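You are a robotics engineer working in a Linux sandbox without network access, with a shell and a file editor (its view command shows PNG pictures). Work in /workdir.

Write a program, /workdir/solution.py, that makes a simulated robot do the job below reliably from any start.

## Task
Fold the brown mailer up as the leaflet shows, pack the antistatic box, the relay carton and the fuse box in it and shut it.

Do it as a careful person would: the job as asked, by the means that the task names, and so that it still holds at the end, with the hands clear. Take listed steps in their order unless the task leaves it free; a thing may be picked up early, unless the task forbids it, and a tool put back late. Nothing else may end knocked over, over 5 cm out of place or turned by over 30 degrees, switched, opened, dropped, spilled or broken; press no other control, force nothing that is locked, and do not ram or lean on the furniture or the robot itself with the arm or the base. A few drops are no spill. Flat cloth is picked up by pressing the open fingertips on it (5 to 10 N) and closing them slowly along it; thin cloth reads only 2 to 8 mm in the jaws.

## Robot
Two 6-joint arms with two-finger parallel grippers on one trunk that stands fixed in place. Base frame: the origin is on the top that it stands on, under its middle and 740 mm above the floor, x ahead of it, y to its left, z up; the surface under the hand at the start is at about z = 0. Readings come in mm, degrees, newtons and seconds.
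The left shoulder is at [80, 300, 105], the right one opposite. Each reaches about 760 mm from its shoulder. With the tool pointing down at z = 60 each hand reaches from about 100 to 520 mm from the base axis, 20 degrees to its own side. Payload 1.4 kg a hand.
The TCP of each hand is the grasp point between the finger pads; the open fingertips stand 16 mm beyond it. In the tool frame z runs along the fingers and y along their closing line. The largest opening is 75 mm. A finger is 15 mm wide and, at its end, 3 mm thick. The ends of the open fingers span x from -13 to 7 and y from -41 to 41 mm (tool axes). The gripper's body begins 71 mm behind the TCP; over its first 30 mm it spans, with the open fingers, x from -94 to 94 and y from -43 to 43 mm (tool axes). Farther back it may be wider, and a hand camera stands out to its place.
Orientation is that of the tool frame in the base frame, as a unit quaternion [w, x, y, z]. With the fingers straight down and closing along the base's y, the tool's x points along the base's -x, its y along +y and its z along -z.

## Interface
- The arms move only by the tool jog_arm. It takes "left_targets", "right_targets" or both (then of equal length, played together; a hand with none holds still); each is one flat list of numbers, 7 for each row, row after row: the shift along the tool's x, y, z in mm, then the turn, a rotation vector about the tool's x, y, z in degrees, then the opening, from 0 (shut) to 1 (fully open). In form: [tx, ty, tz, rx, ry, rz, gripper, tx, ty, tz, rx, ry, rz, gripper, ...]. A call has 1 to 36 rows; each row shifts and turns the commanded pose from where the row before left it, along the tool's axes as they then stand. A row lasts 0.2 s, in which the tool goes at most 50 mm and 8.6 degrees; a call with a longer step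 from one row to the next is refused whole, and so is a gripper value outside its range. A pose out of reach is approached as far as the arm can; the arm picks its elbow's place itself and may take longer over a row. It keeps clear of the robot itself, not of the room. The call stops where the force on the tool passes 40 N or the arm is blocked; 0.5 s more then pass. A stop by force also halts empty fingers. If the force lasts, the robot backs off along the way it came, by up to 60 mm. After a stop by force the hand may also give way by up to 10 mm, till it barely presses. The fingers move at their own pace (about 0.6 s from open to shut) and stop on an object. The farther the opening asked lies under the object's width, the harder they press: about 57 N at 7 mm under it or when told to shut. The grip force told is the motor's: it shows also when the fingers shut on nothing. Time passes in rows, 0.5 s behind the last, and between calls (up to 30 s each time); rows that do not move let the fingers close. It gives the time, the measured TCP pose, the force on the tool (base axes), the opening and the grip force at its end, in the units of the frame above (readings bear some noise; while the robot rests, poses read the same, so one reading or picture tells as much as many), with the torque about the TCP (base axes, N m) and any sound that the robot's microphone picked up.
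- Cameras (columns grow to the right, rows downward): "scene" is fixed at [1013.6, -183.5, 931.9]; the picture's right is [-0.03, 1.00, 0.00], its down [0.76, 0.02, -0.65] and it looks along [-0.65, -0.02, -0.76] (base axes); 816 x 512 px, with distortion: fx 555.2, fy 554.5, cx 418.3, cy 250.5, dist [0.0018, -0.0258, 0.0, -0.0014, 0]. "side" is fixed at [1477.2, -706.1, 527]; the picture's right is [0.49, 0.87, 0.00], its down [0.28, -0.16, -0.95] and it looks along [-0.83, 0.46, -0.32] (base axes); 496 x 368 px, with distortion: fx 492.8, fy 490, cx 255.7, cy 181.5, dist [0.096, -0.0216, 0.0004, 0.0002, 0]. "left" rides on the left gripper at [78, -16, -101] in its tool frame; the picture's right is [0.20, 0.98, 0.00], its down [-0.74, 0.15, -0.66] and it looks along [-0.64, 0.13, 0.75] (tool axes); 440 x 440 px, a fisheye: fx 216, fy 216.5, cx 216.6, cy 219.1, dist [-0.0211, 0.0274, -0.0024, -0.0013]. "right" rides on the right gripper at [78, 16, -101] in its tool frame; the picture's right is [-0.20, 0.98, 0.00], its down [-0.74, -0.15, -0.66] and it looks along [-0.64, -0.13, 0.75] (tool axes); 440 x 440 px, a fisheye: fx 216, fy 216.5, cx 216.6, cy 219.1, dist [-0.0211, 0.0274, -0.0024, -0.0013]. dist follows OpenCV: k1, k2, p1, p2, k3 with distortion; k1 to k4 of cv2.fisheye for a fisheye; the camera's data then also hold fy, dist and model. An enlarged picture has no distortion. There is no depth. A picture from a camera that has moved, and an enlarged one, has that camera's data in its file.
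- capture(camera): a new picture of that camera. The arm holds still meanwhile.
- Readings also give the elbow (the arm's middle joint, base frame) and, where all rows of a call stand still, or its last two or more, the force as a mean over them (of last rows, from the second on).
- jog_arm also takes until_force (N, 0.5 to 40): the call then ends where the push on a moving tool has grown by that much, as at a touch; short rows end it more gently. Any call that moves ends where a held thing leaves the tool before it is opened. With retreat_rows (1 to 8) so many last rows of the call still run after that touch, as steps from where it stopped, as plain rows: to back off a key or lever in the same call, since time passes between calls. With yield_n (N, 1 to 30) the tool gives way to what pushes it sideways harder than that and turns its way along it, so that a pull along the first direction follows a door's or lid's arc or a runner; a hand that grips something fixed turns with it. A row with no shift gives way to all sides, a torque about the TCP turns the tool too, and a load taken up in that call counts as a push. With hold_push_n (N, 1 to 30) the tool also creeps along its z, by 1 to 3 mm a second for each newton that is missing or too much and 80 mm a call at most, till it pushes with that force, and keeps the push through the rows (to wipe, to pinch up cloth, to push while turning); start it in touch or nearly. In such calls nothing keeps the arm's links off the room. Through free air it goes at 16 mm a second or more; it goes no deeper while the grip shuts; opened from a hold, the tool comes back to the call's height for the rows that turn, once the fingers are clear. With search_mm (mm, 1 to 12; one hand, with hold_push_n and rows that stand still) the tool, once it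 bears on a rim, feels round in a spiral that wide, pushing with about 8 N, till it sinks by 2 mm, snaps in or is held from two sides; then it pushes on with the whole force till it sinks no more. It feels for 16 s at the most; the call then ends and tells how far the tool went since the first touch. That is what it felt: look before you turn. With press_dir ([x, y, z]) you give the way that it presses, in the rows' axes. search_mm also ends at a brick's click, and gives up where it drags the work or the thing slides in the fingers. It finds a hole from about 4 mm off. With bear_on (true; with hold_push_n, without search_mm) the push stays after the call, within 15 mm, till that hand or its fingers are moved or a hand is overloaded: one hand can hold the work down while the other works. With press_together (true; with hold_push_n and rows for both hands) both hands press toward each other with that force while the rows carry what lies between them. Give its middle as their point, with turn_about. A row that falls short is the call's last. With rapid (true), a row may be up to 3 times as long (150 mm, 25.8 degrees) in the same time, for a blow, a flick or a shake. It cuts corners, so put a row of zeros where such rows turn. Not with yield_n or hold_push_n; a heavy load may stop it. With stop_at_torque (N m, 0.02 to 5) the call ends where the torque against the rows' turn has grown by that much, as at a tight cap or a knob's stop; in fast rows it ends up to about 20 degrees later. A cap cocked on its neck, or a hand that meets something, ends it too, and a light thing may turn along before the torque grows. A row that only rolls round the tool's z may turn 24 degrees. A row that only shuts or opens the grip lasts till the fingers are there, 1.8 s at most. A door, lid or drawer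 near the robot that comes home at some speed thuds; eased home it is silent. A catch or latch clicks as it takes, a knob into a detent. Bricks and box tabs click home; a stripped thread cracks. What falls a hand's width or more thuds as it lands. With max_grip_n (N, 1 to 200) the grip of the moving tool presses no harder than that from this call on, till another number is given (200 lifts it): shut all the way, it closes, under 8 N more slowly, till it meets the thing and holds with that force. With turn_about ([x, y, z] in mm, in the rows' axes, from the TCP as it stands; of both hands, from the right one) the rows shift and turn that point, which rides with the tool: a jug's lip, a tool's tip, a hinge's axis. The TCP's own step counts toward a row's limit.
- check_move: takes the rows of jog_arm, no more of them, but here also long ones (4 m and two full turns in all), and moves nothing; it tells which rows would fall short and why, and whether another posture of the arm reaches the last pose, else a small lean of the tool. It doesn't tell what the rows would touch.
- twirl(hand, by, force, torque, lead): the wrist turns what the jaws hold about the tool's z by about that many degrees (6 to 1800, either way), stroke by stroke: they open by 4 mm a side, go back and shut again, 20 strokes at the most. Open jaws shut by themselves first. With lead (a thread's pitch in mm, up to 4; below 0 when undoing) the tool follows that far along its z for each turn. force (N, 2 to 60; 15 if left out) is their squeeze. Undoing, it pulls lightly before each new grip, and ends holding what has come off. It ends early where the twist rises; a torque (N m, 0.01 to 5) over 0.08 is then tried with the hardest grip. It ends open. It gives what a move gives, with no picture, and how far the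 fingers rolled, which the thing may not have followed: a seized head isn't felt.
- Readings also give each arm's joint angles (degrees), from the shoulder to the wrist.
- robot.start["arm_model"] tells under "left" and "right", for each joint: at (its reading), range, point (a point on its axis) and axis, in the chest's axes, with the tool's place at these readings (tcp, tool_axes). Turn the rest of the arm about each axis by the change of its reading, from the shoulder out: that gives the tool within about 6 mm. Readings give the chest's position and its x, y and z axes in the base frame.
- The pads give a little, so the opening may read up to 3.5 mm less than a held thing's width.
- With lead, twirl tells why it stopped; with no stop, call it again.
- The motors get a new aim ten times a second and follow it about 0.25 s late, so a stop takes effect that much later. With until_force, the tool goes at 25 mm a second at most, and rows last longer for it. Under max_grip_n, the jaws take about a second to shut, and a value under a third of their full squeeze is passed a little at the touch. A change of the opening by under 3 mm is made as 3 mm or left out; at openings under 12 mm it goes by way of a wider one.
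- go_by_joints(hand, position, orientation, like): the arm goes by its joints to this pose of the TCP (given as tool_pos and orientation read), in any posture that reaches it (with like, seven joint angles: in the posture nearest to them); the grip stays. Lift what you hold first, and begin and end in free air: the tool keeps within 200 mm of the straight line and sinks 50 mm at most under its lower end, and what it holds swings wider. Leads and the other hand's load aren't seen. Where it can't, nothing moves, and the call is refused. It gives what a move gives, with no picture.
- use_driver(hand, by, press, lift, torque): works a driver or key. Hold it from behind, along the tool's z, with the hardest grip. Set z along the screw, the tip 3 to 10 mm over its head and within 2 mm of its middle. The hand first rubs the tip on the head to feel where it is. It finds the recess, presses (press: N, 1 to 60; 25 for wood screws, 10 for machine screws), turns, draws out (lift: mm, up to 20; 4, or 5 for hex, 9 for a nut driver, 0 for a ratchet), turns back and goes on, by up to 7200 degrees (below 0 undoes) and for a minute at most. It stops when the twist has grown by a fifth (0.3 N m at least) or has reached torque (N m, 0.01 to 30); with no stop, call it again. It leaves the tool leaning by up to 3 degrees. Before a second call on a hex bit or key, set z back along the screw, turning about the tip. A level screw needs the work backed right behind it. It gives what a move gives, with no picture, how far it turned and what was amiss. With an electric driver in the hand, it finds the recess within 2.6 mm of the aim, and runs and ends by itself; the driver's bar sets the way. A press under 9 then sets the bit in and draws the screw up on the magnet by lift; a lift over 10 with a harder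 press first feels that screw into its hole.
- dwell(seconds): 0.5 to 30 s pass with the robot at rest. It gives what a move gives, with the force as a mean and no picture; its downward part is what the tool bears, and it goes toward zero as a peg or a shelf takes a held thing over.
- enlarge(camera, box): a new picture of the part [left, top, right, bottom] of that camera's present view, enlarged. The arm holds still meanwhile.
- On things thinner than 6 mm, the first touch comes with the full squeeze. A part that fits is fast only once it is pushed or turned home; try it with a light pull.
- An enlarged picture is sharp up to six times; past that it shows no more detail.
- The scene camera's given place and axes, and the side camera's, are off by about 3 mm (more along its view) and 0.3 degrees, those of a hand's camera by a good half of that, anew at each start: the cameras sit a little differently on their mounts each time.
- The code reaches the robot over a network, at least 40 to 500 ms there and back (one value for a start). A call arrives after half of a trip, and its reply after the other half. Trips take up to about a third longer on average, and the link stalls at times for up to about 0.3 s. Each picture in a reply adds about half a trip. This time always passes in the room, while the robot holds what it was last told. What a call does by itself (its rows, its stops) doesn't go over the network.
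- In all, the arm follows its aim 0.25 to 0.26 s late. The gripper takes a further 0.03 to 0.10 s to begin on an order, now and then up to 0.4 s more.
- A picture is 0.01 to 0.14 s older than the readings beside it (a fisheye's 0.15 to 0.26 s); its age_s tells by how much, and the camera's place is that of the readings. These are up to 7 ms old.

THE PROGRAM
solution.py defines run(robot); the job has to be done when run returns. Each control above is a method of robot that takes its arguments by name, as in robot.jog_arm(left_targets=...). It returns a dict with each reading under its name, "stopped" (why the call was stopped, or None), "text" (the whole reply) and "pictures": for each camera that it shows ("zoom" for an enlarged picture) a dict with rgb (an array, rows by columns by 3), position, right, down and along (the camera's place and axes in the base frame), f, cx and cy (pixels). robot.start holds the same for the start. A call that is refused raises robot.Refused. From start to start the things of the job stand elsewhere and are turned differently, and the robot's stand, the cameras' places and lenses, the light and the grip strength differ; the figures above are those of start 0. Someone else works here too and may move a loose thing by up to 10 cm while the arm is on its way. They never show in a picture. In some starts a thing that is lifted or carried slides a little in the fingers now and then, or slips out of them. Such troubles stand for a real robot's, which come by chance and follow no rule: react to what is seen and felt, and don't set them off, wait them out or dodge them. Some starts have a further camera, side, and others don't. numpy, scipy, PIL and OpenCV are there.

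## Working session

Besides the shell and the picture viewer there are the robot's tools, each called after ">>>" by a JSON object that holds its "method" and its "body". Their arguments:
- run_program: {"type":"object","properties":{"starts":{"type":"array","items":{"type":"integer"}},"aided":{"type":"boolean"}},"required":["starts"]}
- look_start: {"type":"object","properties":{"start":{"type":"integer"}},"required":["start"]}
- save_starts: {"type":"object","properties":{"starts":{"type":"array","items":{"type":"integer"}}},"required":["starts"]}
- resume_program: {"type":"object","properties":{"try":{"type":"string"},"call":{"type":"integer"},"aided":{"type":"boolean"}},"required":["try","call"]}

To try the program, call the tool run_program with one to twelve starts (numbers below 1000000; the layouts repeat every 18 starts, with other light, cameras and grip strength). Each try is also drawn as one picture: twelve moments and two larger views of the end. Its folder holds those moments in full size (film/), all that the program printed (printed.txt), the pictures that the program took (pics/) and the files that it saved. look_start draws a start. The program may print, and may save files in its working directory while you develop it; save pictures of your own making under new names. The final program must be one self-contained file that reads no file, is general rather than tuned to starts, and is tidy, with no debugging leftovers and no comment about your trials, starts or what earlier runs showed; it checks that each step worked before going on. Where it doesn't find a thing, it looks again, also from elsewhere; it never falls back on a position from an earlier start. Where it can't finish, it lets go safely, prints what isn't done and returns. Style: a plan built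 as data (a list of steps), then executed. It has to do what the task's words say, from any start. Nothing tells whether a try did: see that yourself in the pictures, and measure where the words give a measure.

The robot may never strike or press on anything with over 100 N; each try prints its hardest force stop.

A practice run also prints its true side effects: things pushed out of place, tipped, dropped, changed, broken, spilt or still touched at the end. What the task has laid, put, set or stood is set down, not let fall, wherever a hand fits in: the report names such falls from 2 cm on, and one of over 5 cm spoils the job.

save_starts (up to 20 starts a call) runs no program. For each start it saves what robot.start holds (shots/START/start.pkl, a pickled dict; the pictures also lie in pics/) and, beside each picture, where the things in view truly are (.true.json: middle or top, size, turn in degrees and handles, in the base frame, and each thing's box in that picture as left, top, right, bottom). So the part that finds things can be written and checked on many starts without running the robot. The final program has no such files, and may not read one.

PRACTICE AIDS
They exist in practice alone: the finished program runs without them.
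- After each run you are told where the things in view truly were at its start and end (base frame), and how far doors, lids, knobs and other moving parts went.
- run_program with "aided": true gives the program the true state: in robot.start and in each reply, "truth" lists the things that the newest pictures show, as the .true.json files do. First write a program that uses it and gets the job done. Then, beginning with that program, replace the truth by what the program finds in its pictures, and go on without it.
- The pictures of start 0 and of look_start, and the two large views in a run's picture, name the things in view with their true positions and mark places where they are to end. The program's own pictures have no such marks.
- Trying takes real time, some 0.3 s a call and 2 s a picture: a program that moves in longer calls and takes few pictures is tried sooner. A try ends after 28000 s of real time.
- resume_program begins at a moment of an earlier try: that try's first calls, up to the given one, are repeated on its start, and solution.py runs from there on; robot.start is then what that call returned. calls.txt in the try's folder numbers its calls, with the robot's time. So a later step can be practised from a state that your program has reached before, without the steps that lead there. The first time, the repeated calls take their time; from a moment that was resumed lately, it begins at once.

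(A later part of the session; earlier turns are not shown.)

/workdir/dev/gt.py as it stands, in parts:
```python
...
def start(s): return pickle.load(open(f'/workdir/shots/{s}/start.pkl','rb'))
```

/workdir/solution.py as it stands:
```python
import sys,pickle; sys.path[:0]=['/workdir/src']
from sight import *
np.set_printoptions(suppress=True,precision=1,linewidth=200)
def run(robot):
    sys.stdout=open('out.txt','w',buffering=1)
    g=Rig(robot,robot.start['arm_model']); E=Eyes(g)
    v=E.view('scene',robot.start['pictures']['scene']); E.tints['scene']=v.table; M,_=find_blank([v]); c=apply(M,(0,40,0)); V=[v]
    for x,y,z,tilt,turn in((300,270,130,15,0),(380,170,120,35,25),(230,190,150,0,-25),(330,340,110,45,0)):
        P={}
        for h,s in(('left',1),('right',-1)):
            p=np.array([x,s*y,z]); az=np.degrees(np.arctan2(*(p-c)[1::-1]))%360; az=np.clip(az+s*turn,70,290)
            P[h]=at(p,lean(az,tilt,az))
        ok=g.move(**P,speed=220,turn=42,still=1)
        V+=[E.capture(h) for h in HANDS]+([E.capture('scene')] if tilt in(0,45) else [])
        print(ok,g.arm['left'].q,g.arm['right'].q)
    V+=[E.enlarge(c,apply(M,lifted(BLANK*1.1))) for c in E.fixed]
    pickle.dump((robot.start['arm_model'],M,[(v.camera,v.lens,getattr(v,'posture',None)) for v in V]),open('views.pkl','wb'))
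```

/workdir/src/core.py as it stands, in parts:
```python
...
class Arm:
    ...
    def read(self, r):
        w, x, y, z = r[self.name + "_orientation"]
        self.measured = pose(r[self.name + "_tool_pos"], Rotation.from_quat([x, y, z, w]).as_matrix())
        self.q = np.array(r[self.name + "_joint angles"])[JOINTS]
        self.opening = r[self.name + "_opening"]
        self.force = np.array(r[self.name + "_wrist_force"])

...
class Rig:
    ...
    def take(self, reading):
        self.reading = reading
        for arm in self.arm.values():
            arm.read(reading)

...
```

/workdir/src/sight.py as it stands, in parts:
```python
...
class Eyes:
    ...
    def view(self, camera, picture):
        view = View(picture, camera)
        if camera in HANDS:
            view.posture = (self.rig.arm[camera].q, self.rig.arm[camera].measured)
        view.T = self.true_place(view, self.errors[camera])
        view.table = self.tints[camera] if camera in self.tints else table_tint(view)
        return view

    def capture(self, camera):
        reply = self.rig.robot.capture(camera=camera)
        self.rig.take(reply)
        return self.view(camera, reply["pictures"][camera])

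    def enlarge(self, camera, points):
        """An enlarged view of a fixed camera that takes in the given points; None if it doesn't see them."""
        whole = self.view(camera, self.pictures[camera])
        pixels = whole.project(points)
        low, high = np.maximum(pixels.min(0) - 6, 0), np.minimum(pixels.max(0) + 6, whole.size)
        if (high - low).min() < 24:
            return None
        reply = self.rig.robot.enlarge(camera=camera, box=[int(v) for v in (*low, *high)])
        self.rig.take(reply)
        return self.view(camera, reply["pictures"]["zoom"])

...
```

>>> {"method": "run_program", "body": {"starts": [0,1,4,5,10,15]}}

```text
start 0: the program crashed; ended at 5 s after 2 calls; force stops 0; side effects: none; picture: runs/053_start0/film.png
truly, at the start (base frame, mm): brown mailer middle [294.0, -70.0, 2.0], turned 100.0 degrees; antistatic box middle [561.0, -452.0, 9.0], turned -44.0 degrees; brown mailer inside top [290.0, -71.0, 3.0], turned 100.0 degrees; relay carton middle [516.0, -112.0, 9.0], turned 39.0 degrees; fuse box middle [452.0, -293.0, 9.0], turned -65.0 degrees; brown mailer left inner wall middle [331.0, -283.0, 2.0], turned to 0.0 degrees (shut 90.0, open 0.0); brown mailer left wall top middle [325.0, -247.0, 2.0], turned to 0.0 degrees (shut 90.0, open 0.0); brown mailer left front ear middle [415.0, -186.0, 2.0], turned to -0.0 degrees (shut 90.0, open 0.0); brown mailer left outer wall middle [318.0, -210.0, 2.0], turned to 0.0 degrees (shut 90.0, open 0.0); brown mailer left back ear middle [219.0, -220.0, 2.0], turned to 0.0 degrees (shut 90.0, open 0.0); brown mailer right inner wall middle [257.0, 144.0, 2.0], turned to 0.0 degrees (shut 90.0, open 0.0); brown mailer right front ear middle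 [368.0, 80.0, 2.0], turned to -0.0 degrees (shut 90.0, open 0.0); brown mailer right wall top middle [263.0, 107.0, 2.0], turned to 0.0 degrees (shut 90.0, open 0.0); brown mailer front wall middle [393.0, -53.0, 2.0], turned to 0.0 degrees (shut 90.0, open 0.0); brown mailer right outer wall middle [269.0, 71.0, 2.0], turned to 0.0 degrees (shut 90.0, open 0.0); brown mailer left lid wing middle [117.0, -225.0, 2.0], turned to 0.0 degrees (shut 90.0, open 0.0)
truly, at the end (base frame, mm): brown mailer middle [294.0, -70.0, 2.0], turned 100.0 degrees; antistatic box middle [561.0, -452.0, 9.0], turned -44.0 degrees; brown mailer inside top [290.0, -71.0, 3.0], turned 100.0 degrees; relay carton middle [516.0, -112.0, 9.0], turned 39.0 degrees; fuse box middle [452.0, -293.0, 9.0], turned -65.0 degrees; brown mailer left inner wall middle [331.0, -283.0, 2.0], turned to 0.0 degrees (shut 90.0, open 0.0); brown mailer left wall top middle [325.0, -247.0, 2.0], turned to 0.0 degrees (shut 90.0, open 0.0); brown mailer left outer wall middle [318.0, -210.0, 2.0], turned to 0.0 degrees (shut 90.0, open 0.0); brown mailer left back ear middle [219.0, -220.0, 2.0], turned to 0.0 degrees (shut 90.0, open 0.0); brown mailer right inner wall middle [257.0, 144.0, 2.0], turned to 0.0 degrees (shut 90.0, open 0.0); brown mailer left front ear middle [415.0, -186.0, 2.0], turned to -0.0 degrees (shut 90.0, open 0.0); brown mailer right wall top middle [263.0, 107.0, 2.0], turned to 0.0 degrees (shut 90.0, open 0.0); brown mailer left lid wing middle [117.0, -225.0, 2.0], turned to 0.0 degrees (shut 90.0, open 0.0); brown mailer right front ear middle [368.0, 80.0, 2.0], turned to -0.0 degrees (shut 90.0, open 0.0); brown mailer right outer wall middle [269.0, 71.0, 2.0], turned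 to 0.0 degrees (shut 90.0, open 0.0); brown mailer back wall middle [195.0, -87.0, 2.0], turned to -0.0 degrees (shut 90.0, open 0.0)
truly, parts that move: brown mailer left inner wall turns from 90 (shut) to 0 (open) degrees: 0 at the start, 0 to 0 on the way, 0 at the end; brown mailer left wall top turns from 90 (shut) to 0 (open) degrees: 0 at the start, 0 to 0 on the way, 0 at the end; brown mailer left front ear turns from 90 (shut) to 0 (open) degrees: -0 at the start, -0 to -0 on the way, -0 at the end; brown mailer left outer wall turns from 90 (shut) to 0 (open) degrees: 0 at the start, 0 to 0 on the way, 0 at the end; brown mailer left back ear turns from 90 (shut) to 0 (open) degrees: 0 at the start, 0 to 0 on the way, 0 at the end; brown mailer right inner wall turns from 90 (shut) to 0 (open) degrees: 0 at the start, 0 to 0 on the way, 0 at the end; brown mailer right front ear turns from 90 (shut) to 0 (open) degrees: -0 at the start, -0 to -0 on the way, -0 at the end; brown mailer right wall top turns from 90 (shut) to 0 (open) degrees: 0 at the start, 0 to 0 on the way, 0 at the end
Traceback (most recent call last):
  File "solution.py", line 14, in run
    V+=[E.capture(h) for h in HANDS]+([E.capture('scene')] if tilt in(0,45) else [])
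        ~~~~~~~~~^^^
  File "/workdir/src/sight.py", line 216, in capture
    self.rig.take(reply)
    ~~~~~~~~~~~~~^^^^^^^
  File "/workdir/src/core.py", line 182, in take
    arm.read(reading)
    ~~~~~~~~^^^^^^^^^
  File "/workdir/src/core.py", line 83, in read
    w, x, y, z = r[self.name + "_orientation"]
                 ~^^^^^^^^^^^^^^^^^^^^^^^^^^^^
KeyError: 'left_orientation'

start 1: the program crashed; ended at 6 s after 2 calls; force stops 0; side effects: none; picture: runs/053_start1/film.png
truly, at the start (base frame, mm): brown mailer middle [274.0, 231.0, 2.0], turned 112.0 degrees; antistatic box middle [121.0, -80.0, 9.0], turned -18.0 degrees; brown mailer inside top [270.0, 230.0, 3.0], turned 112.0 degrees; relay carton middle [329.0, -202.0, 9.0], turned 40.0 degrees; fuse box middle [414.0, -94.0, 9.0], turned 42.0 degrees; brown mailer front wall middle [367.0, 269.0, 2.0], turned to 0.0 degrees (shut 90.0, open 0.0); brown mailer right front ear middle [315.0, 393.0, 2.0], turned to -0.0 degrees (shut 90.0, open 0.0); brown mailer left front ear middle [416.0, 143.0, 2.0], turned to -0.0 degrees (shut 90.0, open 0.0); brown mailer right outer wall middle [221.0, 363.0, 2.0], turned to 0.0 degrees (shut 90.0, open 0.0); brown mailer left outer wall middle [327.0, 99.0, 2.0], turned to 0.0 degrees (shut 90.0, open 0.0); brown mailer right wall top middle [207.0, 398.0, 2.0], turned to 0.0 degrees (shut 90.0, open 0.0); brown mailer left wall top middle [341.0, 64.0, 2.0], turned to 0.0 degrees (shut 90.0, open 0.0); brown mailer back wall middle [180.0, 194.0, 2.0], turned to -0.0 degrees (shut 90.0, open 0.0); brown mailer right inner wall middle [193.0, 432.0, 2.0], turned to 0.0 degrees (shut 90.0, open 0.0); brown mailer right back ear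 middle [131.0, 319.0, 2.0], turned to 0.0 degrees (shut 90.0, open 0.0); brown mailer left inner wall middle [355.0, 30.0, 2.0], turned to 0.0 degrees (shut 90.0, open 0.0)
truly, at the end (base frame, mm): brown mailer middle [274.0, 231.0, 2.0], turned 112.0 degrees; antistatic box middle [121.0, -80.0, 9.0], turned -18.0 degrees; brown mailer inside top [270.0, 230.0, 3.0], turned 112.0 degrees; relay carton middle [329.0, -202.0, 9.0], turned 40.0 degrees; fuse box middle [414.0, -94.0, 9.0], turned 42.0 degrees; brown mailer front wall middle [367.0, 269.0, 2.0], turned to 0.0 degrees (shut 90.0, open 0.0); brown mailer right outer wall middle [221.0, 363.0, 2.0], turned to 0.0 degrees (shut 90.0, open 0.0); brown mailer right front ear middle [315.0, 393.0, 2.0], turned to -0.0 degrees (shut 90.0, open 0.0); brown mailer back wall middle [180.0, 194.0, 2.0], turned to -0.0 degrees (shut 90.0, open 0.0); brown mailer right wall top middle [207.0, 398.0, 2.0], turned to 0.0 degrees (shut 90.0, open 0.0); brown mailer right back ear middle [131.0, 319.0, 2.0], turned to 0.0 degrees (shut 90.0, open 0.0); brown mailer left front ear middle [416.0, 143.0, 2.0], turned to -0.0 degrees (shut 90.0, open 0.0); brown mailer left outer wall middle [327.0, 99.0, 2.0], turned to 0.0 degrees (shut 90.0, open 0.0); brown mailer right inner wall middle [193.0, 432.0, 2.0], turned to 0.0 degrees (shut 90.0, open 0.0); brown mailer left wall top middle [341.0, 64.0, 2.0], turned to 0.0 degrees (shut 90.0, open 0.0); brown mailer left back ear middle [232.0, 69.0, 2.0], turned to 0.0 degrees (shut 90.0, open 0.0)
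truly, parts that move: brown mailer front wall turns from 90 (shut) to 0 (open) degrees: 0 at the start, 0 to 0 on the way, 0 at the end; brown mailer right front ear turns from 90 (shut) to 0 (open) degrees: -0 at the start, -0 to -0 on the way, -0 at the end; brown mailer left front ear turns from 90 (shut) to 0 (open) degrees: -0 at the start, -0 to -0 on the way, -0 at the end; brown mailer right outer wall turns from 90 (shut) to 0 (open) degrees: 0 at the start, 0 to 0 on the way, 0 at the end; brown mailer left outer wall turns from 90 (shut) to 0 (open) degrees: 0 at the start, 0 to 0 on the way, 0 at the end; brown mailer right wall top turns from 90 (shut) to 0 (open) degrees: 0 at the start, 0 to 0 on the way, 0 at the end; brown mailer left wall top turns from 90 (shut) to 0 (open) degrees: 0 at the start, 0 to 0 on the way, 0 at the end; brown mailer back wall turns from 90 (shut) to 0 (open) degrees: -0 at the start, -0 to -0 on the way, -0 at the end
Traceback (most recent call last):
  File "solution.py", line 14, in run
    V+=[E.capture(h) for h in HANDS]+([E.capture('scene')] if tilt in(0,45) else [])
        ~~~~~~~~~^^^
  File "/workdir/src/sight.py", line 216, in capture
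    self.rig.take(reply)
    ~~~~~~~~~~~~~^^^^^^^
  File "/workdir/src/core.py", line 182, in take
    arm.read(reading)
    ~~~~~~~~^^^^^^^^^
  File "/workdir/src/core.py", line 83, in read
    w, x, y, z = r[self.name + "_orientation"]
                 ~^^^^^^^^^^^^^^^^^^^^^^^^^^^^
KeyError: 'left_orientation'

start 4: the program crashed; ended at 6 s after 2 calls; force stops 0; side effects: none; picture: runs/053_start4/film.png
truly, at the start (base frame, mm): brown mailer middle [147.0, 81.0, 2.0], turned 132.0 degrees; antistatic box middle [575.0, -264.0, 9.0], turned 94.0 degrees; brown mailer inside top [144.0, 79.0, 3.0], turned 132.0 degrees; relay carton middle [347.0, -322.0, 9.0], turned 53.0 degrees; fuse box middle [495.0, -134.0, 9.0], turned -19.0 degrees; brown mailer front wall middle [222.0, 148.0, 2.0], turned to 0.0 degrees (shut 90.0, open 0.0); brown mailer left inner wall middle [291.0, -81.0, 2.0], turned to 0.0 degrees (shut 90.0, open 0.0); brown mailer left front ear middle [311.0, 46.0, 2.0], turned to -0.0 degrees (shut 90.0, open 0.0); brown mailer right front ear middle [131.0, 248.0, 2.0], turned to -0.0 degrees (shut 90.0, open 0.0); brown mailer left wall top middle [266.0, -53.0, 2.0], turned to 0.0 degrees (shut 90.0, open 0.0); brown mailer left outer wall middle [241.0, -25.0, 2.0], turned to 0.0 degrees (shut 90.0, open 0.0); brown mailer left back ear middle [162.0, -85.0, 2.0], turned to 0.0 degrees (shut 90.0, open 0.0); brown mailer left lid wing middle [78.0, -143.0, 2.0], turned to 0.0 degrees (shut 90.0, open 0.0); brown mailer right outer wall middle [52.0, 188.0, 2.0], turned to 0.0 degrees (shut 90.0, open 0.0); brown mailer right wall top middle [27.0, 216.0, 2.0], turned to 0.0 degrees (shut 90.0, open 0.0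); brown mailer right inner wall middle [3.0, 244.0, 2.0], turned to 0.0 degrees (shut 90.0, open 0.0)
truly, at the end (base frame, mm): brown mailer middle [147.0, 81.0, 2.0], turned 132.0 degrees; antistatic box middle [575.0, -264.0, 9.0], turned 94.0 degrees; brown mailer inside top [144.0, 79.0, 3.0], turned 132.0 degrees; relay carton middle [347.0, -322.0, 9.0], turned 53.0 degrees; fuse box middle [495.0, -134.0, 9.0], turned -19.0 degrees; brown mailer front wall middle [222.0, 148.0, 2.0], turned to 0.0 degrees (shut 90.0, open 0.0); brown mailer right front ear middle [131.0, 248.0, 2.0], turned to -0.0 degrees (shut 90.0, open 0.0); brown mailer left inner wall middle [291.0, -81.0, 2.0], turned to 0.0 degrees (shut 90.0, open 0.0); brown mailer left wall top middle [266.0, -53.0, 2.0], turned to 0.0 degrees (shut 90.0, open 0.0); brown mailer left front ear middle [311.0, 46.0, 2.0], turned to -0.0 degrees (shut 90.0, open 0.0); brown mailer left back ear middle [162.0, -85.0, 2.0], turned to 0.0 degrees (shut 90.0, open 0.0); brown mailer left outer wall middle [241.0, -25.0, 2.0], turned to 0.0 degrees (shut 90.0, open 0.0); brown mailer left lid wing middle [78.0, -143.0, 2.0], turned to 0.0 degrees (shut 90.0, open 0.0); brown mailer right outer wall middle [52.0, 188.0, 2.0], turned to 0.0 degrees (shut 90.0, open 0.0); brown mailer right wall top middle [27.0, 216.0, 2.0], turned to 0.0 degrees (shut 90.0, open 0.0); brown mailer right inner wall middle [3.0, 244.0, 2.0], turned to 0.0 degrees (shut 90.0, open 0.0)
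truly, parts that move: brown mailer front wall turns from 90 (shut) to 0 (open) degrees: 0 at the start, 0 to 0 on the way, 0 at the end; brown mailer left inner wall turns from 90 (shut) to 0 (open) degrees: 0 at the start, 0 to 0 on the way, 0 at the end; brown mailer left front ear turns from 90 (shut) to 0 (open) degrees: -0 at the start, -0 to -0 on the way, -0 at the end; brown mailer right front ear turns from 90 (shut) to 0 (open) degrees: -0 at the start, -0 to -0 on the way, -0 at the end; brown mailer left wall top turns from 90 (shut) to 0 (open) degrees: 0 at the start, 0 to 0 on the way, 0 at the end; brown mailer left outer wall turns from 90 (shut) to 0 (open) degrees: 0 at the start, 0 to 0 on the way, 0 at the end; brown mailer left back ear turns from 90 (shut) to 0 (open) degrees: 0 at the start, 0 to 0 on the way, 0 at the end; brown mailer left lid wing turns from 90 (shut) to 0 (open) degrees: 0 at the start, 0 to 0 on the way, 0 at the end
Traceback (most recent call last):
  File "solution.py", line 14, in run
    V+=[E.capture(h) for h in HANDS]+([E.capture('scene')] if tilt in(0,45) else [])
        ~~~~~~~~~^^^
  File "/workdir/src/sight.py", line 216, in capture
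    self.rig.take(reply)
    ~~~~~~~~~~~~~^^^^^^^
  File "/workdir/src/core.py", line 182, in take
    arm.read(reading)
    ~~~~~~~~^^^^^^^^^
  File "/workdir/src/core.py", line 83, in read
    w, x, y, z = r[self.name + "_orientation"]
                 ~^^^^^^^^^^^^^^^^^^^^^^^^^^^^
KeyError: 'left_orientation'

start 5: the program crashed; ended at 5 s after 2 calls; force stops 0; side effects: none; picture: runs/053_start5/film.png
truly, at the start (base frame, mm): brown mailer middle [239.0, -148.0, 2.0], turned 167.0 degrees; antistatic box middle [491.0, -236.0, 11.0], turned -125.0 degrees; brown mailer inside top [238.0, -152.0, 3.0], turned 167.0 degrees; relay carton middle [601.0, -319.0, 9.0], turned 104.0 degrees; fuse box middle [456.0, -353.0, 9.0], turned -32.0 degrees; brown mailer left back ear middle [349.0, -274.0, 2.0], turned to 0.0 degrees (shut 90.0, open 0.0); brown mailer left wall top middle [415.0, -187.0, 2.0], turned to -0.0 degrees (shut 90.0, open 0.0); brown mailer left inner wall middle [451.0, -195.0, 2.0], turned to -0.0 degrees (shut 90.0, open 0.0); brown mailer left lid wing middle [315.0, -370.0, 2.0], turned to 0.0 degrees (shut 90.0, open 0.0); brown mailer left outer wall middle [378.0, -179.0, 2.0], turned to -0.0 degrees (shut 90.0, open 0.0); brown mailer back wall middle [217.0, -246.0, 2.0], turned to 0.0 degrees (shut 90.0, open 0.0); brown mailer lid middle [195.0, -342.0, 2.0], turned to -0.0 degrees (shut 90.0, open 0.0); brown mailer left front ear middle [393.0, -81.0, 2.0], turned to -0.0 degrees (shut 90.0, open 0.0); brown mailer tuck flap middle [174.0, -435.0, 2.0], turned to -0.0 degrees (shut 90.0, open 0.0); brown mailer front wall middle [261.0, -50.0, 2.0], turned to -0.0 degrees (shut 90.0, open 0.0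); brown mailer right back ear middle [86.0, -215.0, 2.0], turned to 0.0 degrees (shut 90.0, open 0.0)
truly, at the end (base frame, mm): brown mailer middle [239.0, -148.0, 2.0], turned 167.0 degrees; antistatic box middle [491.0, -236.0, 11.0], turned -125.0 degrees; brown mailer inside top [238.0, -152.0, 3.0], turned 167.0 degrees; relay carton middle [601.0, -319.0, 9.0], turned 104.0 degrees; fuse box middle [456.0, -353.0, 9.0], turned -32.0 degrees; brown mailer left back ear middle [349.0, -274.0, 2.0], turned to 0.0 degrees (shut 90.0, open 0.0); brown mailer back wall middle [217.0, -246.0, 2.0], turned to 0.0 degrees (shut 90.0, open 0.0); brown mailer left lid wing middle [315.0, -370.0, 2.0], turned to 0.0 degrees (shut 90.0, open 0.0); brown mailer left outer wall middle [378.0, -179.0, 2.0], turned to -0.0 degrees (shut 90.0, open 0.0); brown mailer lid middle [195.0, -342.0, 2.0], turned to -0.0 degrees (shut 90.0, open 0.0); brown mailer left wall top middle [415.0, -187.0, 2.0], turned to -0.0 degrees (shut 90.0, open 0.0); brown mailer left inner wall middle [451.0, -195.0, 2.0], turned to -0.0 degrees (shut 90.0, open 0.0); brown mailer tuck flap middle [174.0, -435.0, 2.0], turned to -0.0 degrees (shut 90.0, open 0.0); brown mailer left front ear middle [393.0, -81.0, 2.0], turned to -0.0 degrees (shut 90.0, open 0.0); brown mailer right back ear middle [86.0, -215.0, 2.0], turned to 0.0 degrees (shut 90.0, open 0.0); brown mailer front wall middle [261.0, -50.0, 2.0], turned to -0.0 degrees (shut 90.0, open 0.0)
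truly, parts that move: brown mailer left back ear turns from 90 (shut) to 0 (open) degrees: 0 at the start, 0 to 0 on the way, 0 at the end; brown mailer left wall top turns from 90 (shut) to 0 (open) degrees: -0 at the start, -0 to -0 on the way, -0 at the end; brown mailer left inner wall turns from 90 (shut) to 0 (open) degrees: -0 at the start, -0 to -0 on the way, -0 at the end; brown mailer left lid wing turns from 90 (shut) to 0 (open) degrees: 0 at the start, 0 to 0 on the way, 0 at the end; brown mailer left outer wall turns from 90 (shut) to 0 (open) degrees: -0 at the start, -0 to -0 on the way, -0 at the end; brown mailer back wall turns from 90 (shut) to 0 (open) degrees: 0 at the start, 0 to 0 on the way, 0 at the end; brown mailer lid turns from 90 (shut) to 0 (open) degrees: -0 at the start, -0 to -0 on the way, -0 at the end; brown mailer left front ear turns from 90 (shut) to 0 (open) degrees: -0 at the start, -0 to -0 on the way, -0 at the end
Traceback (most recent call last):
  File "solution.py", line 14, in run
    V+=[E.capture(h) for h in HANDS]+([E.capture('scene')] if tilt in(0,45) else [])
        ~~~~~~~~~^^^
  File "/workdir/src/sight.py", line 216, in capture
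    self.rig.take(reply)
    ~~~~~~~~~~~~~^^^^^^^
  File "/workdir/src/core.py", line 182, in take
    arm.read(reading)
    ~~~~~~~~^^^^^^^^^
  File "/workdir/src/core.py", line 83, in read
    w, x, y, z = r[self.name + "_orientation"]
                 ~^^^^^^^^^^^^^^^^^^^^^^^^^^^^
KeyError: 'left_orientation'

start 10: the program crashed; ended at 6 s after 2 calls; force stops 0; side effects: none; picture: runs/053_start10/film.png
truly, at the start (base frame, mm): brown mailer middle [416.0, 293.0, 2.0], turned 112.0 degrees; antistatic box middle [242.0, -125.0, 9.0], turned -152.0 degrees; brown mailer inside top [412.0, 292.0, 3.0], turned 112.0 degrees; relay carton middle [389.0, -13.0, 9.0], turned 56.0 degrees; fuse box middle [422.0, -124.0, 9.0], turned -157.0 degrees; brown mailer back wall middle [323.0, 256.0, 2.0], turned to -0.0 degrees (shut 90.0, open 0.0); brown mailer front wall middle [509.0, 330.0, 2.0], turned to 0.0 degrees (shut 90.0, open 0.0); brown mailer right outer wall middle [364.0, 425.0, 2.0], turned to 0.0 degrees (shut 90.0, open 0.0); brown mailer right back ear middle [274.0, 382.0, 2.0], turned to 0.0 degrees (shut 90.0, open 0.0); brown mailer left outer wall middle [469.0, 161.0, 2.0], turned to 0.0 degrees (shut 90.0, open 0.0); brown mailer left back ear middle [374.0, 131.0, 2.0], turned to 0.0 degrees (shut 90.0, open 0.0); brown mailer right front ear middle [459.0, 455.0, 2.0], turned to -0.0 degrees (shut 90.0, open 0.0); brown mailer right wall top middle [350.0, 460.0, 2.0], turned to 0.0 degrees (shut 90.0, open 0.0); brown mailer lid middle [231.0, 220.0, 2.0], turned to -0.0 degrees (shut 90.0, open 0.0); brown mailer left front ear middle [558.0, 204.0, 2.0], turned to -0.0 degrees (shut 90.0, open 0.0); brown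 mailer left wall top middle [482.0, 126.0, 2.0], turned to 0.0 degrees (shut 90.0, open 0.0)
truly, at the end (base frame, mm): brown mailer middle [416.0, 293.0, 2.0], turned 112.0 degrees; antistatic box middle [242.0, -125.0, 9.0], turned -152.0 degrees; brown mailer inside top [412.0, 292.0, 3.0], turned 112.0 degrees; relay carton middle [389.0, -13.0, 9.0], turned 56.0 degrees; fuse box middle [422.0, -124.0, 9.0], turned -157.0 degrees; brown mailer back wall middle [323.0, 256.0, 2.0], turned to -0.0 degrees (shut 90.0, open 0.0); brown mailer lid middle [231.0, 220.0, 2.0], turned to -0.0 degrees (shut 90.0, open 0.0); brown mailer right back ear middle [274.0, 382.0, 2.0], turned to 0.0 degrees (shut 90.0, open 0.0); brown mailer right lid wing middle [184.0, 333.0, 2.0], turned to 0.0 degrees (shut 90.0, open 0.0); brown mailer left back ear middle [374.0, 131.0, 2.0], turned to 0.0 degrees (shut 90.0, open 0.0); brown mailer left lid wing middle [275.0, 105.0, 2.0], turned to 0.0 degrees (shut 90.0, open 0.0); brown mailer right outer wall middle [364.0, 425.0, 2.0], turned to 0.0 degrees (shut 90.0, open 0.0); brown mailer tuck flap middle [142.0, 184.0, 2.0], turned to -0.0 degrees (shut 90.0, open 0.0); brown mailer right wall top middle [350.0, 460.0, 2.0], turned to 0.0 degrees (shut 90.0, open 0.0); brown mailer left outer wall middle [469.0, 161.0, 2.0], turned to 0.0 degrees (shut 90.0, open 0.0); brown mailer front wall middle [509.0, 330.0, 2.0], turned to 0.0 degrees (shut 90.0, open 0.0)
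truly, parts that move: brown mailer back wall turns from 90 (shut) to 0 (open) degrees: -0 at the start, -0 to -0 on the way, -0 at the end; brown mailer front wall turns from 90 (shut) to 0 (open) degrees: 0 at the start, 0 to 0 on the way, 0 at the end; brown mailer right outer wall turns from 90 (shut) to 0 (open) degrees: 0 at the start, 0 to 0 on the way, 0 at the end; brown mailer right back ear turns from 90 (shut) to 0 (open) degrees: 0 at the start, 0 to 0 on the way, 0 at the end; brown mailer left outer wall turns from 90 (shut) to 0 (open) degrees: 0 at the start, 0 to 0 on the way, 0 at the end; brown mailer left back ear turns from 90 (shut) to 0 (open) degrees: 0 at the start, 0 to 0 on the way, 0 at the end; brown mailer right front ear turns from 90 (shut) to 0 (open) degrees: -0 at the start, -0 to -0 on the way, -0 at the end; brown mailer right wall top turns from 90 (shut) to 0 (open) degrees: 0 at the start, 0 to 0 on the way, 0 at the end
Traceback (most recent call last):
  File "solution.py", line 14, in run
    V+=[E.capture(h) for h in HANDS]+([E.capture('scene')] if tilt in(0,45) else [])
        ~~~~~~~~~^^^
  File "/workdir/src/sight.py", line 216, in capture
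    self.rig.take(reply)
    ~~~~~~~~~~~~~^^^^^^^
  File "/workdir/src/core.py", line 182, in take
    arm.read(reading)
    ~~~~~~~~^^^^^^^^^
  File "/workdir/src/core.py", line 83, in read
    w, x, y, z = r[self.name + "_orientation"]
                 ~^^^^^^^^^^^^^^^^^^^^^^^^^^^^
KeyError: 'left_orientation'

start 15: the program crashed; ended at 6 s after 2 calls; force stops 0; side effects: none; picture: runs/053_start15/film.png
truly, at the start (base frame, mm): brown mailer middle [282.0, 257.0, 2.0], turned 82.0 degrees; antistatic box middle [331.0, -174.0, 9.0], turned 116.0 degrees; brown mailer inside top [278.0, 257.0, 3.0], turned 82.0 degrees; relay carton middle [134.0, -42.0, 9.0], turned -96.0 degrees; fuse box middle [219.0, -155.0, 9.0], turned 1.0 degrees; brown mailer front wall middle [381.0, 243.0, 2.0], turned to 0.0 degrees (shut 90.0, open 0.0); brown mailer right front ear middle [399.0, 376.0, 2.0], turned to -0.0 degrees (shut 90.0, open 0.0); brown mailer right outer wall middle [301.0, 398.0, 2.0], turned to 0.0 degrees (shut 90.0, open 0.0); brown mailer right wall top middle [307.0, 435.0, 2.0], turned to 0.0 degrees (shut 90.0, open 0.0); brown mailer left front ear middle [361.0, 109.0, 2.0], turned to -0.0 degrees (shut 90.0, open 0.0); brown mailer right inner wall middle [312.0, 471.0, 2.0], turned to 0.0 degrees (shut 90.0, open 0.0); brown mailer back wall middle [182.0, 271.0, 2.0], turned to -0.0 degrees (shut 90.0, open 0.0); brown mailer right back ear middle [202.0, 404.0, 2.0], turned to 0.0 degrees (shut 90.0, open 0.0); brown mailer left outer wall middle [262.0, 116.0, 2.0], turned to 0.0 degrees (shut 90.0, open 0.0); brown mailer left wall top middle [256.0, 79.0, 2.0], turned to 0.0 degrees (shut 90.0, open 0.0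); brown mailer left back ear middle [164.0, 137.0, 2.0], turned to 0.0 degrees (shut 90.0, open 0.0)
truly, at the end (base frame, mm): brown mailer middle [282.0, 257.0, 2.0], turned 82.0 degrees; antistatic box middle [331.0, -174.0, 9.0], turned 116.0 degrees; brown mailer inside top [278.0, 257.0, 3.0], turned 82.0 degrees; relay carton middle [134.0, -42.0, 9.0], turned -96.0 degrees; fuse box middle [219.0, -155.0, 9.0], turned 1.0 degrees; brown mailer front wall middle [381.0, 243.0, 2.0], turned to 0.0 degrees (shut 90.0, open 0.0); brown mailer back wall middle [182.0, 271.0, 2.0], turned to -0.0 degrees (shut 90.0, open 0.0); brown mailer right outer wall middle [301.0, 398.0, 2.0], turned to 0.0 degrees (shut 90.0, open 0.0); brown mailer right front ear middle [399.0, 376.0, 2.0], turned to -0.0 degrees (shut 90.0, open 0.0); brown mailer right wall top middle [307.0, 435.0, 2.0], turned to 0.0 degrees (shut 90.0, open 0.0); brown mailer left outer wall middle [262.0, 116.0, 2.0], turned to 0.0 degrees (shut 90.0, open 0.0); brown mailer right back ear middle [202.0, 404.0, 2.0], turned to 0.0 degrees (shut 90.0, open 0.0); brown mailer left front ear middle [361.0, 109.0, 2.0], turned to -0.0 degrees (shut 90.0, open 0.0); brown mailer left back ear middle [164.0, 137.0, 2.0], turned to 0.0 degrees (shut 90.0, open 0.0); brown mailer right inner wall middle [312.0, 471.0, 2.0], turned to 0.0 degrees (shut 90.0, open 0.0); brown mailer left wall top middle [256.0, 79.0, 2.0], turned to 0.0 degrees (shut 90.0, open 0.0)
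truly, parts that move: brown mailer front wall turns from 90 (shut) to 0 (open) degrees: 0 at the start, 0 to 0 on the way, 0 at the end; brown mailer right front ear turns from 90 (shut) to 0 (open) degrees: -0 at the start, -0 to -0 on the way, -0 at the end; brown mailer right outer wall turns from 90 (shut) to 0 (open) degrees: 0 at the start, 0 to 0 on the way, 0 at the end; brown mailer right wall top turns from 90 (shut) to 0 (open) degrees: 0 at the start, 0 to 0 on the way, 0 at the end; brown mailer left front ear turns from 90 (shut) to 0 (open) degrees: -0 at the start, -0 to -0 on the way, -0 at the end; brown mailer right inner wall turns from 90 (shut) to 0 (open) degrees: 0 at the start, 0 to 0 on the way, 0 at the end; brown mailer back wall turns from 90 (shut) to 0 (open) degrees: -0 at the start, -0 to -0 on the way, -0 at the end; brown mailer right back ear turns from 90 (shut) to 0 (open) degrees: 0 at the start, 0 to 0 on the way, 0 at the end
Traceback (most recent call last):
  File "solution.py", line 14, in run
    V+=[E.capture(h) for h in HANDS]+([E.capture('scene')] if tilt in(0,45) else [])
        ~~~~~~~~~^^^
  File "/workdir/src/sight.py", line 216, in capture
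    self.rig.take(reply)
    ~~~~~~~~~~~~~^^^^^^^
  File "/workdir/src/core.py", line 182, in take
    arm.read(reading)
    ~~~~~~~~^^^^^^^^^
  File "/workdir/src/core.py", line 83, in read
    w, x, y, z = r[self.name + "_orientation"]
                 ~^^^^^^^^^^^^^^^^^^^^^^^^^^^^
KeyError: 'left_orientation'
```

```bash
cd /workdir; python3 - <<'E'
s=open('src/sight.py').read()
s=s.replace('''        reply = self.rig.robot.capture(camera=camera)
        self.rig.take(reply)
        return self.view(camera, reply["pictures"][camera])
''','''        return self.view(camera, self.rig.robot.capture(camera=camera)["pictures"][camera])
''').replace('''        self.rig.take(reply)
        return self.view(camera, reply["pictures"]["zoom"])''','''        return self.view(camera, reply["pictures"]["zoom"])''')
open('src/sight.py','w').write(s)
E
cat > dev/t3.py <<'E'
import sys,os; sys.path[:0]=['/workdir/src','/workdir/dev','/workdir']
from sight import *; from gt import *
class Fake:
    def __init__(s,n): s.start=start(n)
    def jog_arm(s,**kw): return s.start
    def capture(s,camera): return {'pictures':s.start['pictures']}
    def enlarge(s,camera,box): return {'pictures':{'zoom':s.start['pictures'][camera]}}
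import solution; os.chdir('/tmp'); solution.run(Fake(4))
E
python3 dev/t3.py; cat /tmp/out.txt
```

```text
True [ 0.4 25.6 76.4 79.2 89.7  0.4] [ 0.4 26.7 73.3 81.8 89.7  0.4]
True [ 0.4 25.6 76.4 79.2 89.7  0.4] [ 0.4 26.7 73.3 81.8 89.7  0.4]
True [ 0.4 25.6 76.4 79.2 89.7  0.4] [ 0.4 26.7 73.3 81.8 89.7  0.4]
True [ 0.4 25.6 76.4 79.2 89.7  0.4] [ 0.4 26.7 73.3 81.8 89.7  0.4]
```

>>> {"method": "run_program", "body": {"starts": [0,4,10,15]}}

```text
start 0: the program ran to its end; ended at 13 s after 16 calls; force stops 0; side effects: none; picture: runs/054_start0/film.png
truly, at the start (base frame, mm): brown mailer middle [294.0, -70.0, 2.0], turned 100.0 degrees; antistatic box middle [561.0, -452.0, 9.0], turned -44.0 degrees; brown mailer inside top [290.0, -71.0, 3.0], turned 100.0 degrees; relay carton middle [516.0, -112.0, 9.0], turned 39.0 degrees; fuse box middle [452.0, -293.0, 9.0], turned -65.0 degrees; brown mailer left inner wall middle [331.0, -283.0, 2.0], turned to 0.0 degrees (shut 90.0, open 0.0); brown mailer left wall top middle [325.0, -247.0, 2.0], turned to 0.0 degrees (shut 90.0, open 0.0); brown mailer left front ear middle [415.0, -186.0, 2.0], turned to -0.0 degrees (shut 90.0, open 0.0); brown mailer left outer wall middle [318.0, -210.0, 2.0], turned to 0.0 degrees (shut 90.0, open 0.0); brown mailer left back ear middle [219.0, -220.0, 2.0], turned to 0.0 degrees (shut 90.0, open 0.0); brown mailer right inner wall middle [257.0, 144.0, 2.0], turned to 0.0 degrees (shut 90.0, open 0.0); brown mailer right front ear middle [368.0, 80.0, 2.0], turned to -0.0 degrees (shut 90.0, open 0.0); brown mailer right wall top middle [263.0, 107.0, 2.0], turned to 0.0 degrees (shut 90.0, open 0.0); brown mailer front wall middle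 [393.0, -53.0, 2.0], turned to 0.0 degrees (shut 90.0, open 0.0); brown mailer right outer wall middle [269.0, 71.0, 2.0], turned to 0.0 degrees (shut 90.0, open 0.0); brown mailer left lid wing middle [117.0, -225.0, 2.0], turned to 0.0 degrees (shut 90.0, open 0.0)
truly, at the end (base frame, mm): brown mailer middle [294.0, -70.0, 2.0], turned 100.0 degrees; antistatic box middle [561.0, -452.0, 9.0], turned -44.0 degrees; brown mailer inside top [290.0, -71.0, 3.0], turned 100.0 degrees; relay carton middle [516.0, -112.0, 9.0], turned 39.0 degrees; fuse box middle [452.0, -293.0, 9.0], turned -65.0 degrees; brown mailer left inner wall middle [331.0, -283.0, 2.0], turned to 0.0 degrees (shut 90.0, open 0.0); brown mailer left wall top middle [325.0, -247.0, 2.0], turned to 0.0 degrees (shut 90.0, open 0.0); brown mailer left outer wall middle [318.0, -210.0, 2.0], turned to 0.0 degrees (shut 90.0, open 0.0); brown mailer left back ear middle [219.0, -220.0, 2.0], turned to 0.0 degrees (shut 90.0, open 0.0); brown mailer left front ear middle [415.0, -186.0, 2.0], turned to -0.0 degrees (shut 90.0, open 0.0); brown mailer right inner wall middle [257.0, 144.0, 2.0], turned to 0.0 degrees (shut 90.0, open 0.0); brown mailer left lid wing middle [117.0, -225.0, 2.0], turned to 0.0 degrees (shut 90.0, open 0.0); brown mailer right wall top middle [263.0, 107.0, 2.0], turned to 0.0 degrees (shut 90.0, open 0.0); brown mailer right front ear middle [368.0, 80.0, 2.0], turned to -0.0 degrees (shut 90.0, open 0.0); brown mailer right outer wall middle [269.0, 71.0, 2.0], turned to 0.0 degrees (shut 90.0, open 0.0); brown mailer back wall middle [195.0, -87.0, 2.0], turned to -0.0 degrees (shut 90.0, open 0.0)
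truly, parts that move: brown mailer left inner wall turns from 90 (shut) to 0 (open) degrees: 0 at the start, 0 to 0 on the way, 0 at the end; brown mailer left wall top turns from 90 (shut) to 0 (open) degrees: 0 at the start, 0 to 0 on the way, 0 at the end; brown mailer left front ear turns from 90 (shut) to 0 (open) degrees: -0 at the start, -0 to -0 on the way, -0 at the end; brown mailer left outer wall turns from 90 (shut) to 0 (open) degrees: 0 at the start, 0 to 0 on the way, 0 at the end; brown mailer left back ear turns from 90 (shut) to 0 (open) degrees: 0 at the start, 0 to 0 on the way, 0 at the end; brown mailer right inner wall turns from 90 (shut) to 0 (open) degrees: 0 at the start, 0 to 0 on the way, 0 at the end; brown mailer right front ear turns from 90 (shut) to 0 (open) degrees: -0 at the start, -0 to -0 on the way, -0 at the end; brown mailer right wall top turns from 90 (shut) to 0 (open) degrees: 0 at the start, 0 to 0 on the way, 0 at the end

start 4: the program ran to its end; ended at 14 s after 16 calls; force stops 0; side effects: none; picture: runs/054_start4/film.png
truly, at the start (base frame, mm): brown mailer middle [147.0, 81.0, 2.0], turned 132.0 degrees; antistatic box middle [575.0, -264.0, 9.0], turned 94.0 degrees; brown mailer inside top [144.0, 79.0, 3.0], turned 132.0 degrees; relay carton middle [347.0, -322.0, 9.0], turned 53.0 degrees; fuse box middle [495.0, -134.0, 9.0], turned -19.0 degrees; brown mailer front wall middle [222.0, 148.0, 2.0], turned to 0.0 degrees (shut 90.0, open 0.0); brown mailer left inner wall middle [291.0, -81.0, 2.0], turned to 0.0 degrees (shut 90.0, open 0.0); brown mailer left front ear middle [311.0, 46.0, 2.0], turned to -0.0 degrees (shut 90.0, open 0.0); brown mailer right front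 ear middle [131.0, 248.0, 2.0], turned to -0.0 degrees (shut 90.0, open 0.0); brown mailer left wall top middle [266.0, -53.0, 2.0], turned to 0.0 degrees (shut 90.0, open 0.0); brown mailer left outer wall middle [241.0, -25.0, 2.0], turned to 0.0 degrees (shut 90.0, open 0.0); brown mailer left back ear middle [162.0, -85.0, 2.0], turned to 0.0 degrees (shut 90.0, open 0.0); brown mailer left lid wing middle [78.0, -143.0, 2.0], turned to 0.0 degrees (shut 90.0, open 0.0); brown mailer right outer wall middle [52.0, 188.0, 2.0], turned to 0.0 degrees (shut 90.0, open 0.0); brown mailer right wall top middle [27.0, 216.0, 2.0], turned to 0.0 degrees (shut 90.0, open 0.0); brown mailer right inner wall middle [3.0, 244.0, 2.0], turned to 0.0 degrees (shut 90.0, open 0.0)
truly, at the end (base frame, mm): brown mailer middle [147.0, 81.0, 2.0], turned 132.0 degrees; antistatic box middle [575.0, -264.0, 9.0], turned 94.0 degrees; brown mailer inside top [144.0, 79.0, 3.0], turned 132.0 degrees; relay carton middle [347.0, -322.0, 9.0], turned 53.0 degrees; fuse box middle [495.0, -134.0, 9.0], turned -19.0 degrees; brown mailer right front ear middle [131.0, 248.0, 2.0], turned to -0.0 degrees (shut 90.0, open 0.0); brown mailer front wall middle [222.0, 148.0, 2.0], turned to 0.0 degrees (shut 90.0, open 0.0); brown mailer left inner wall middle [291.0, -81.0, 2.0], turned to 0.0 degrees (shut 90.0, open 0.0); brown mailer left front ear middle [311.0, 46.0, 2.0], turned to -0.0 degrees (shut 90.0, open 0.0); brown mailer left wall top middle [266.0, -53.0, 2.0], turned to 0.0 degrees (shut 90.0, open 0.0); brown mailer left back ear middle [162.0, -85.0, 2.0], turned to 0.0 degrees (shut 90.0, open 0.0); brown mailer right outer wall middle [52.0, 188.0, 2.0], turned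 to 0.0 degrees (shut 90.0, open 0.0); brown mailer right wall top middle [27.0, 216.0, 2.0], turned to 0.0 degrees (shut 90.0, open 0.0); brown mailer left lid wing middle [78.0, -143.0, 2.0], turned to 0.0 degrees (shut 90.0, open 0.0); brown mailer left outer wall middle [241.0, -25.0, 2.0], turned to 0.0 degrees (shut 90.0, open 0.0); brown mailer right inner wall middle [3.0, 244.0, 2.0], turned to 0.0 degrees (shut 90.0, open 0.0)
truly, parts that move: brown mailer front wall turns from 90 (shut) to 0 (open) degrees: 0 at the start, 0 to 0 on the way, 0 at the end; brown mailer left inner wall turns from 90 (shut) to 0 (open) degrees: 0 at the start, 0 to 0 on the way, 0 at the end; brown mailer left front ear turns from 90 (shut) to 0 (open) degrees: -0 at the start, -0 to -0 on the way, -0 at the end; brown mailer right front ear turns from 90 (shut) to 0 (open) degrees: -0 at the start, -0 to -0 on the way, -0 at the end; brown mailer left wall top turns from 90 (shut) to 0 (open) degrees: 0 at the start, 0 to 0 on the way, 0 at the end; brown mailer left outer wall turns from 90 (shut) to 0 (open) degrees: 0 at the start, 0 to 0 on the way, 0 at the end; brown mailer left back ear turns from 90 (shut) to 0 (open) degrees: 0 at the start, 0 to 0 on the way, 0 at the end; brown mailer left lid wing turns from 90 (shut) to 0 (open) degrees: 0 at the start, 0 to 0 on the way, 0 at the end

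start 10: the program ran to its end; ended at 23 s after 16 calls; force stops 0; side effects: none; picture: runs/054_start10/film.png
truly, at the start (base frame, mm): brown mailer middle [416.0, 293.0, 2.0], turned 112.0 degrees; antistatic box middle [242.0, -125.0, 9.0], turned -152.0 degrees; brown mailer inside top [412.0, 292.0, 3.0], turned 112.0 degrees; relay carton middle [389.0, -13.0, 9.0], turned 56.0 degrees; fuse box middle [422.0, -124.0, 9.0], turned -157.0 degrees; brown mailer back wall middle [323.0, 256.0, 2.0], turned to -0.0 degrees (shut 90.0, open 0.0); brown mailer front wall middle [509.0, 330.0, 2.0], turned to 0.0 degrees (shut 90.0, open 0.0); brown mailer right outer wall middle [364.0, 425.0, 2.0], turned to 0.0 degrees (shut 90.0, open 0.0); brown mailer right back ear middle [274.0, 382.0, 2.0], turned to 0.0 degrees (shut 90.0, open 0.0); brown mailer left outer wall middle [469.0, 161.0, 2.0], turned to 0.0 degrees (shut 90.0, open 0.0); brown mailer left back ear middle [374.0, 131.0, 2.0], turned to 0.0 degrees (shut 90.0, open 0.0); brown mailer right front ear middle [459.0, 455.0, 2.0], turned to -0.0 degrees (shut 90.0, open 0.0); brown mailer right wall top middle [350.0, 460.0, 2.0], turned to 0.0 degrees (shut 90.0, open 0.0); brown mailer lid middle [231.0, 220.0, 2.0], turned to -0.0 degrees (shut 90.0, open 0.0); brown mailer left front ear middle [558.0, 204.0, 2.0], turned to -0.0 degrees (shut 90.0, open 0.0); brown mailer left wall top middle [482.0, 126.0, 2.0], turned to 0.0 degrees (shut 90.0, open 0.0)
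truly, at the end (base frame, mm): brown mailer middle [416.0, 293.0, 2.0], turned 112.0 degrees; antistatic box middle [242.0, -125.0, 9.0], turned -152.0 degrees; brown mailer inside top [412.0, 292.0, 3.0], turned 112.0 degrees; relay carton middle [389.0, -13.0, 9.0], turned 56.0 degrees; fuse box middle [422.0, -124.0, 9.0], turned -157.0 degrees; brown mailer right back ear middle [274.0, 382.0, 2.0], turned to 0.0 degrees (shut 90.0, open 0.0); brown mailer right outer wall middle [364.0, 425.0, 2.0], turned to 0.0 degrees (shut 90.0, open 0.0); brown mailer back wall middle [323.0, 256.0, 2.0], turned to -0.0 degrees (shut 90.0, open 0.0); brown mailer right wall top middle [350.0, 460.0, 2.0], turned to 0.0 degrees (shut 90.0, open 0.0); brown mailer right lid wing middle [184.0, 333.0, 2.0], turned to 0.0 degrees (shut 90.0, open 0.0); brown mailer right inner wall middle [336.0, 494.0, 2.0], turned to 0.0 degrees (shut 90.0, open 0.0); brown mailer lid middle [231.0, 220.0, 2.0], turned to -0.0 degrees (shut 90.0, open 0.0); brown mailer right front ear middle [459.0, 455.0, 2.0], turned to -0.0 degrees (shut 90.0, open 0.0); brown mailer front wall middle [509.0, 330.0, 2.0], turned to 0.0 degrees (shut 90.0, open 0.0); brown mailer left back ear middle [374.0, 131.0, 2.0], turned to 0.0 degrees (shut 90.0, open 0.0); brown mailer left outer wall middle [469.0, 161.0, 2.0], turned to 0.0 degrees (shut 90.0, open 0.0)
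truly, parts that move: brown mailer back wall turns from 90 (shut) to 0 (open) degrees: -0 at the start, -0 to -0 on the way, -0 at the end; brown mailer front wall turns from 90 (shut) to 0 (open) degrees: 0 at the start, 0 to 0 on the way, 0 at the end; brown mailer right outer wall turns from 90 (shut) to 0 (open) degrees: 0 at the start, 0 to 0 on the way, 0 at the end; brown mailer right back ear turns from 90 (shut) to 0 (open) degrees: 0 at the start, 0 to 0 on the way, 0 at the end; brown mailer left outer wall turns from 90 (shut) to 0 (open) degrees: 0 at the start, 0 to 0 on the way, 0 at the end; brown mailer left back ear turns from 90 (shut) to 0 (open) degrees: 0 at the start, 0 to 0 on the way, 0 at the end; brown mailer right front ear turns from 90 (shut) to 0 (open) degrees: -0 at the start, -0 to -0 on the way, -0 at the end; brown mailer right wall top turns from 90 (shut) to 0 (open) degrees: 0 at the start, 0 to 0 on the way, 0 at the end

start 15: the program ran to its end; ended at 17 s after 16 calls; force stops 0; side effects: none; picture: runs/054_start15/film.png
truly, at the start (base frame, mm): brown mailer middle [282.0, 257.0, 2.0], turned 82.0 degrees; antistatic box middle [331.0, -174.0, 9.0], turned 116.0 degrees; brown mailer inside top [278.0, 257.0, 3.0], turned 82.0 degrees; relay carton middle [134.0, -42.0, 9.0], turned -96.0 degrees; fuse box middle [219.0, -155.0, 9.0], turned 1.0 degrees; brown mailer front wall middle [381.0, 243.0, 2.0], turned to 0.0 degrees (shut 90.0, open 0.0); brown mailer right front ear middle [399.0, 376.0, 2.0], turned to -0.0 degrees (shut 90.0, open 0.0); brown mailer right outer wall middle [301.0, 398.0, 2.0], turned to 0.0 degrees (shut 90.0, open 0.0); brown mailer right wall top middle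 [307.0, 435.0, 2.0], turned to 0.0 degrees (shut 90.0, open 0.0); brown mailer left front ear middle [361.0, 109.0, 2.0], turned to -0.0 degrees (shut 90.0, open 0.0); brown mailer right inner wall middle [312.0, 471.0, 2.0], turned to 0.0 degrees (shut 90.0, open 0.0); brown mailer back wall middle [182.0, 271.0, 2.0], turned to -0.0 degrees (shut 90.0, open 0.0); brown mailer right back ear middle [202.0, 404.0, 2.0], turned to 0.0 degrees (shut 90.0, open 0.0); brown mailer left outer wall middle [262.0, 116.0, 2.0], turned to 0.0 degrees (shut 90.0, open 0.0); brown mailer left wall top middle [256.0, 79.0, 2.0], turned to 0.0 degrees (shut 90.0, open 0.0); brown mailer left back ear middle [164.0, 137.0, 2.0], turned to 0.0 degrees (shut 90.0, open 0.0)
truly, at the end (base frame, mm): brown mailer middle [282.0, 257.0, 2.0], turned 82.0 degrees; antistatic box middle [331.0, -174.0, 9.0], turned 116.0 degrees; brown mailer inside top [278.0, 257.0, 3.0], turned 82.0 degrees; relay carton middle [134.0, -42.0, 9.0], turned -96.0 degrees; fuse box middle [219.0, -155.0, 9.0], turned 1.0 degrees; brown mailer right outer wall middle [301.0, 398.0, 2.0], turned to 0.0 degrees (shut 90.0, open 0.0); brown mailer right front ear middle [399.0, 376.0, 2.0], turned to -0.0 degrees (shut 90.0, open 0.0); brown mailer right wall top middle [307.0, 435.0, 2.0], turned to 0.0 degrees (shut 90.0, open 0.0); brown mailer front wall middle [381.0, 243.0, 2.0], turned to 0.0 degrees (shut 90.0, open 0.0); brown mailer right inner wall middle [312.0, 471.0, 2.0], turned to 0.0 degrees (shut 90.0, open 0.0); brown mailer right back ear middle [202.0, 404.0, 2.0], turned to 0.0 degrees (shut 90.0, open 0.0); brown mailer back wall middle [182.0, 271.0, 2.0], turned to -0.0 degrees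 (shut 90.0, open 0.0); brown mailer left front ear middle [361.0, 109.0, 2.0], turned to -0.0 degrees (shut 90.0, open 0.0); brown mailer left outer wall middle [262.0, 116.0, 2.0], turned to 0.0 degrees (shut 90.0, open 0.0); brown mailer right lid wing middle [100.0, 406.0, 2.0], turned to 0.0 degrees (shut 90.0, open 0.0); brown mailer lid middle [84.0, 285.0, 2.0], turned to 0.0 degrees (shut 90.0, open 0.0)
truly, parts that move: brown mailer front wall turns from 90 (shut) to 0 (open) degrees: 0 at the start, 0 to 0 on the way, 0 at the end; brown mailer right front ear turns from 90 (shut) to 0 (open) degrees: -0 at the start, -0 to -0 on the way, -0 at the end; brown mailer right outer wall turns from 90 (shut) to 0 (open) degrees: 0 at the start, 0 to 0 on the way, 0 at the end; brown mailer right wall top turns from 90 (shut) to 0 (open) degrees: 0 at the start, 0 to 0 on the way, 0 at the end; brown mailer left front ear turns from 90 (shut) to 0 (open) degrees: -0 at the start, -0 to -0 on the way, -0 at the end; brown mailer right inner wall turns from 90 (shut) to 0 (open) degrees: 0 at the start, 0 to 0 on the way, 0 at the end; brown mailer back wall turns from 90 (shut) to 0 (open) degrees: -0 at the start, -0 to -0 on the way, -0 at the end; brown mailer right back ear turns from 90 (shut) to 0 (open) degrees: 0 at the start, 0 to 0 on the way, 0 at the end
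```

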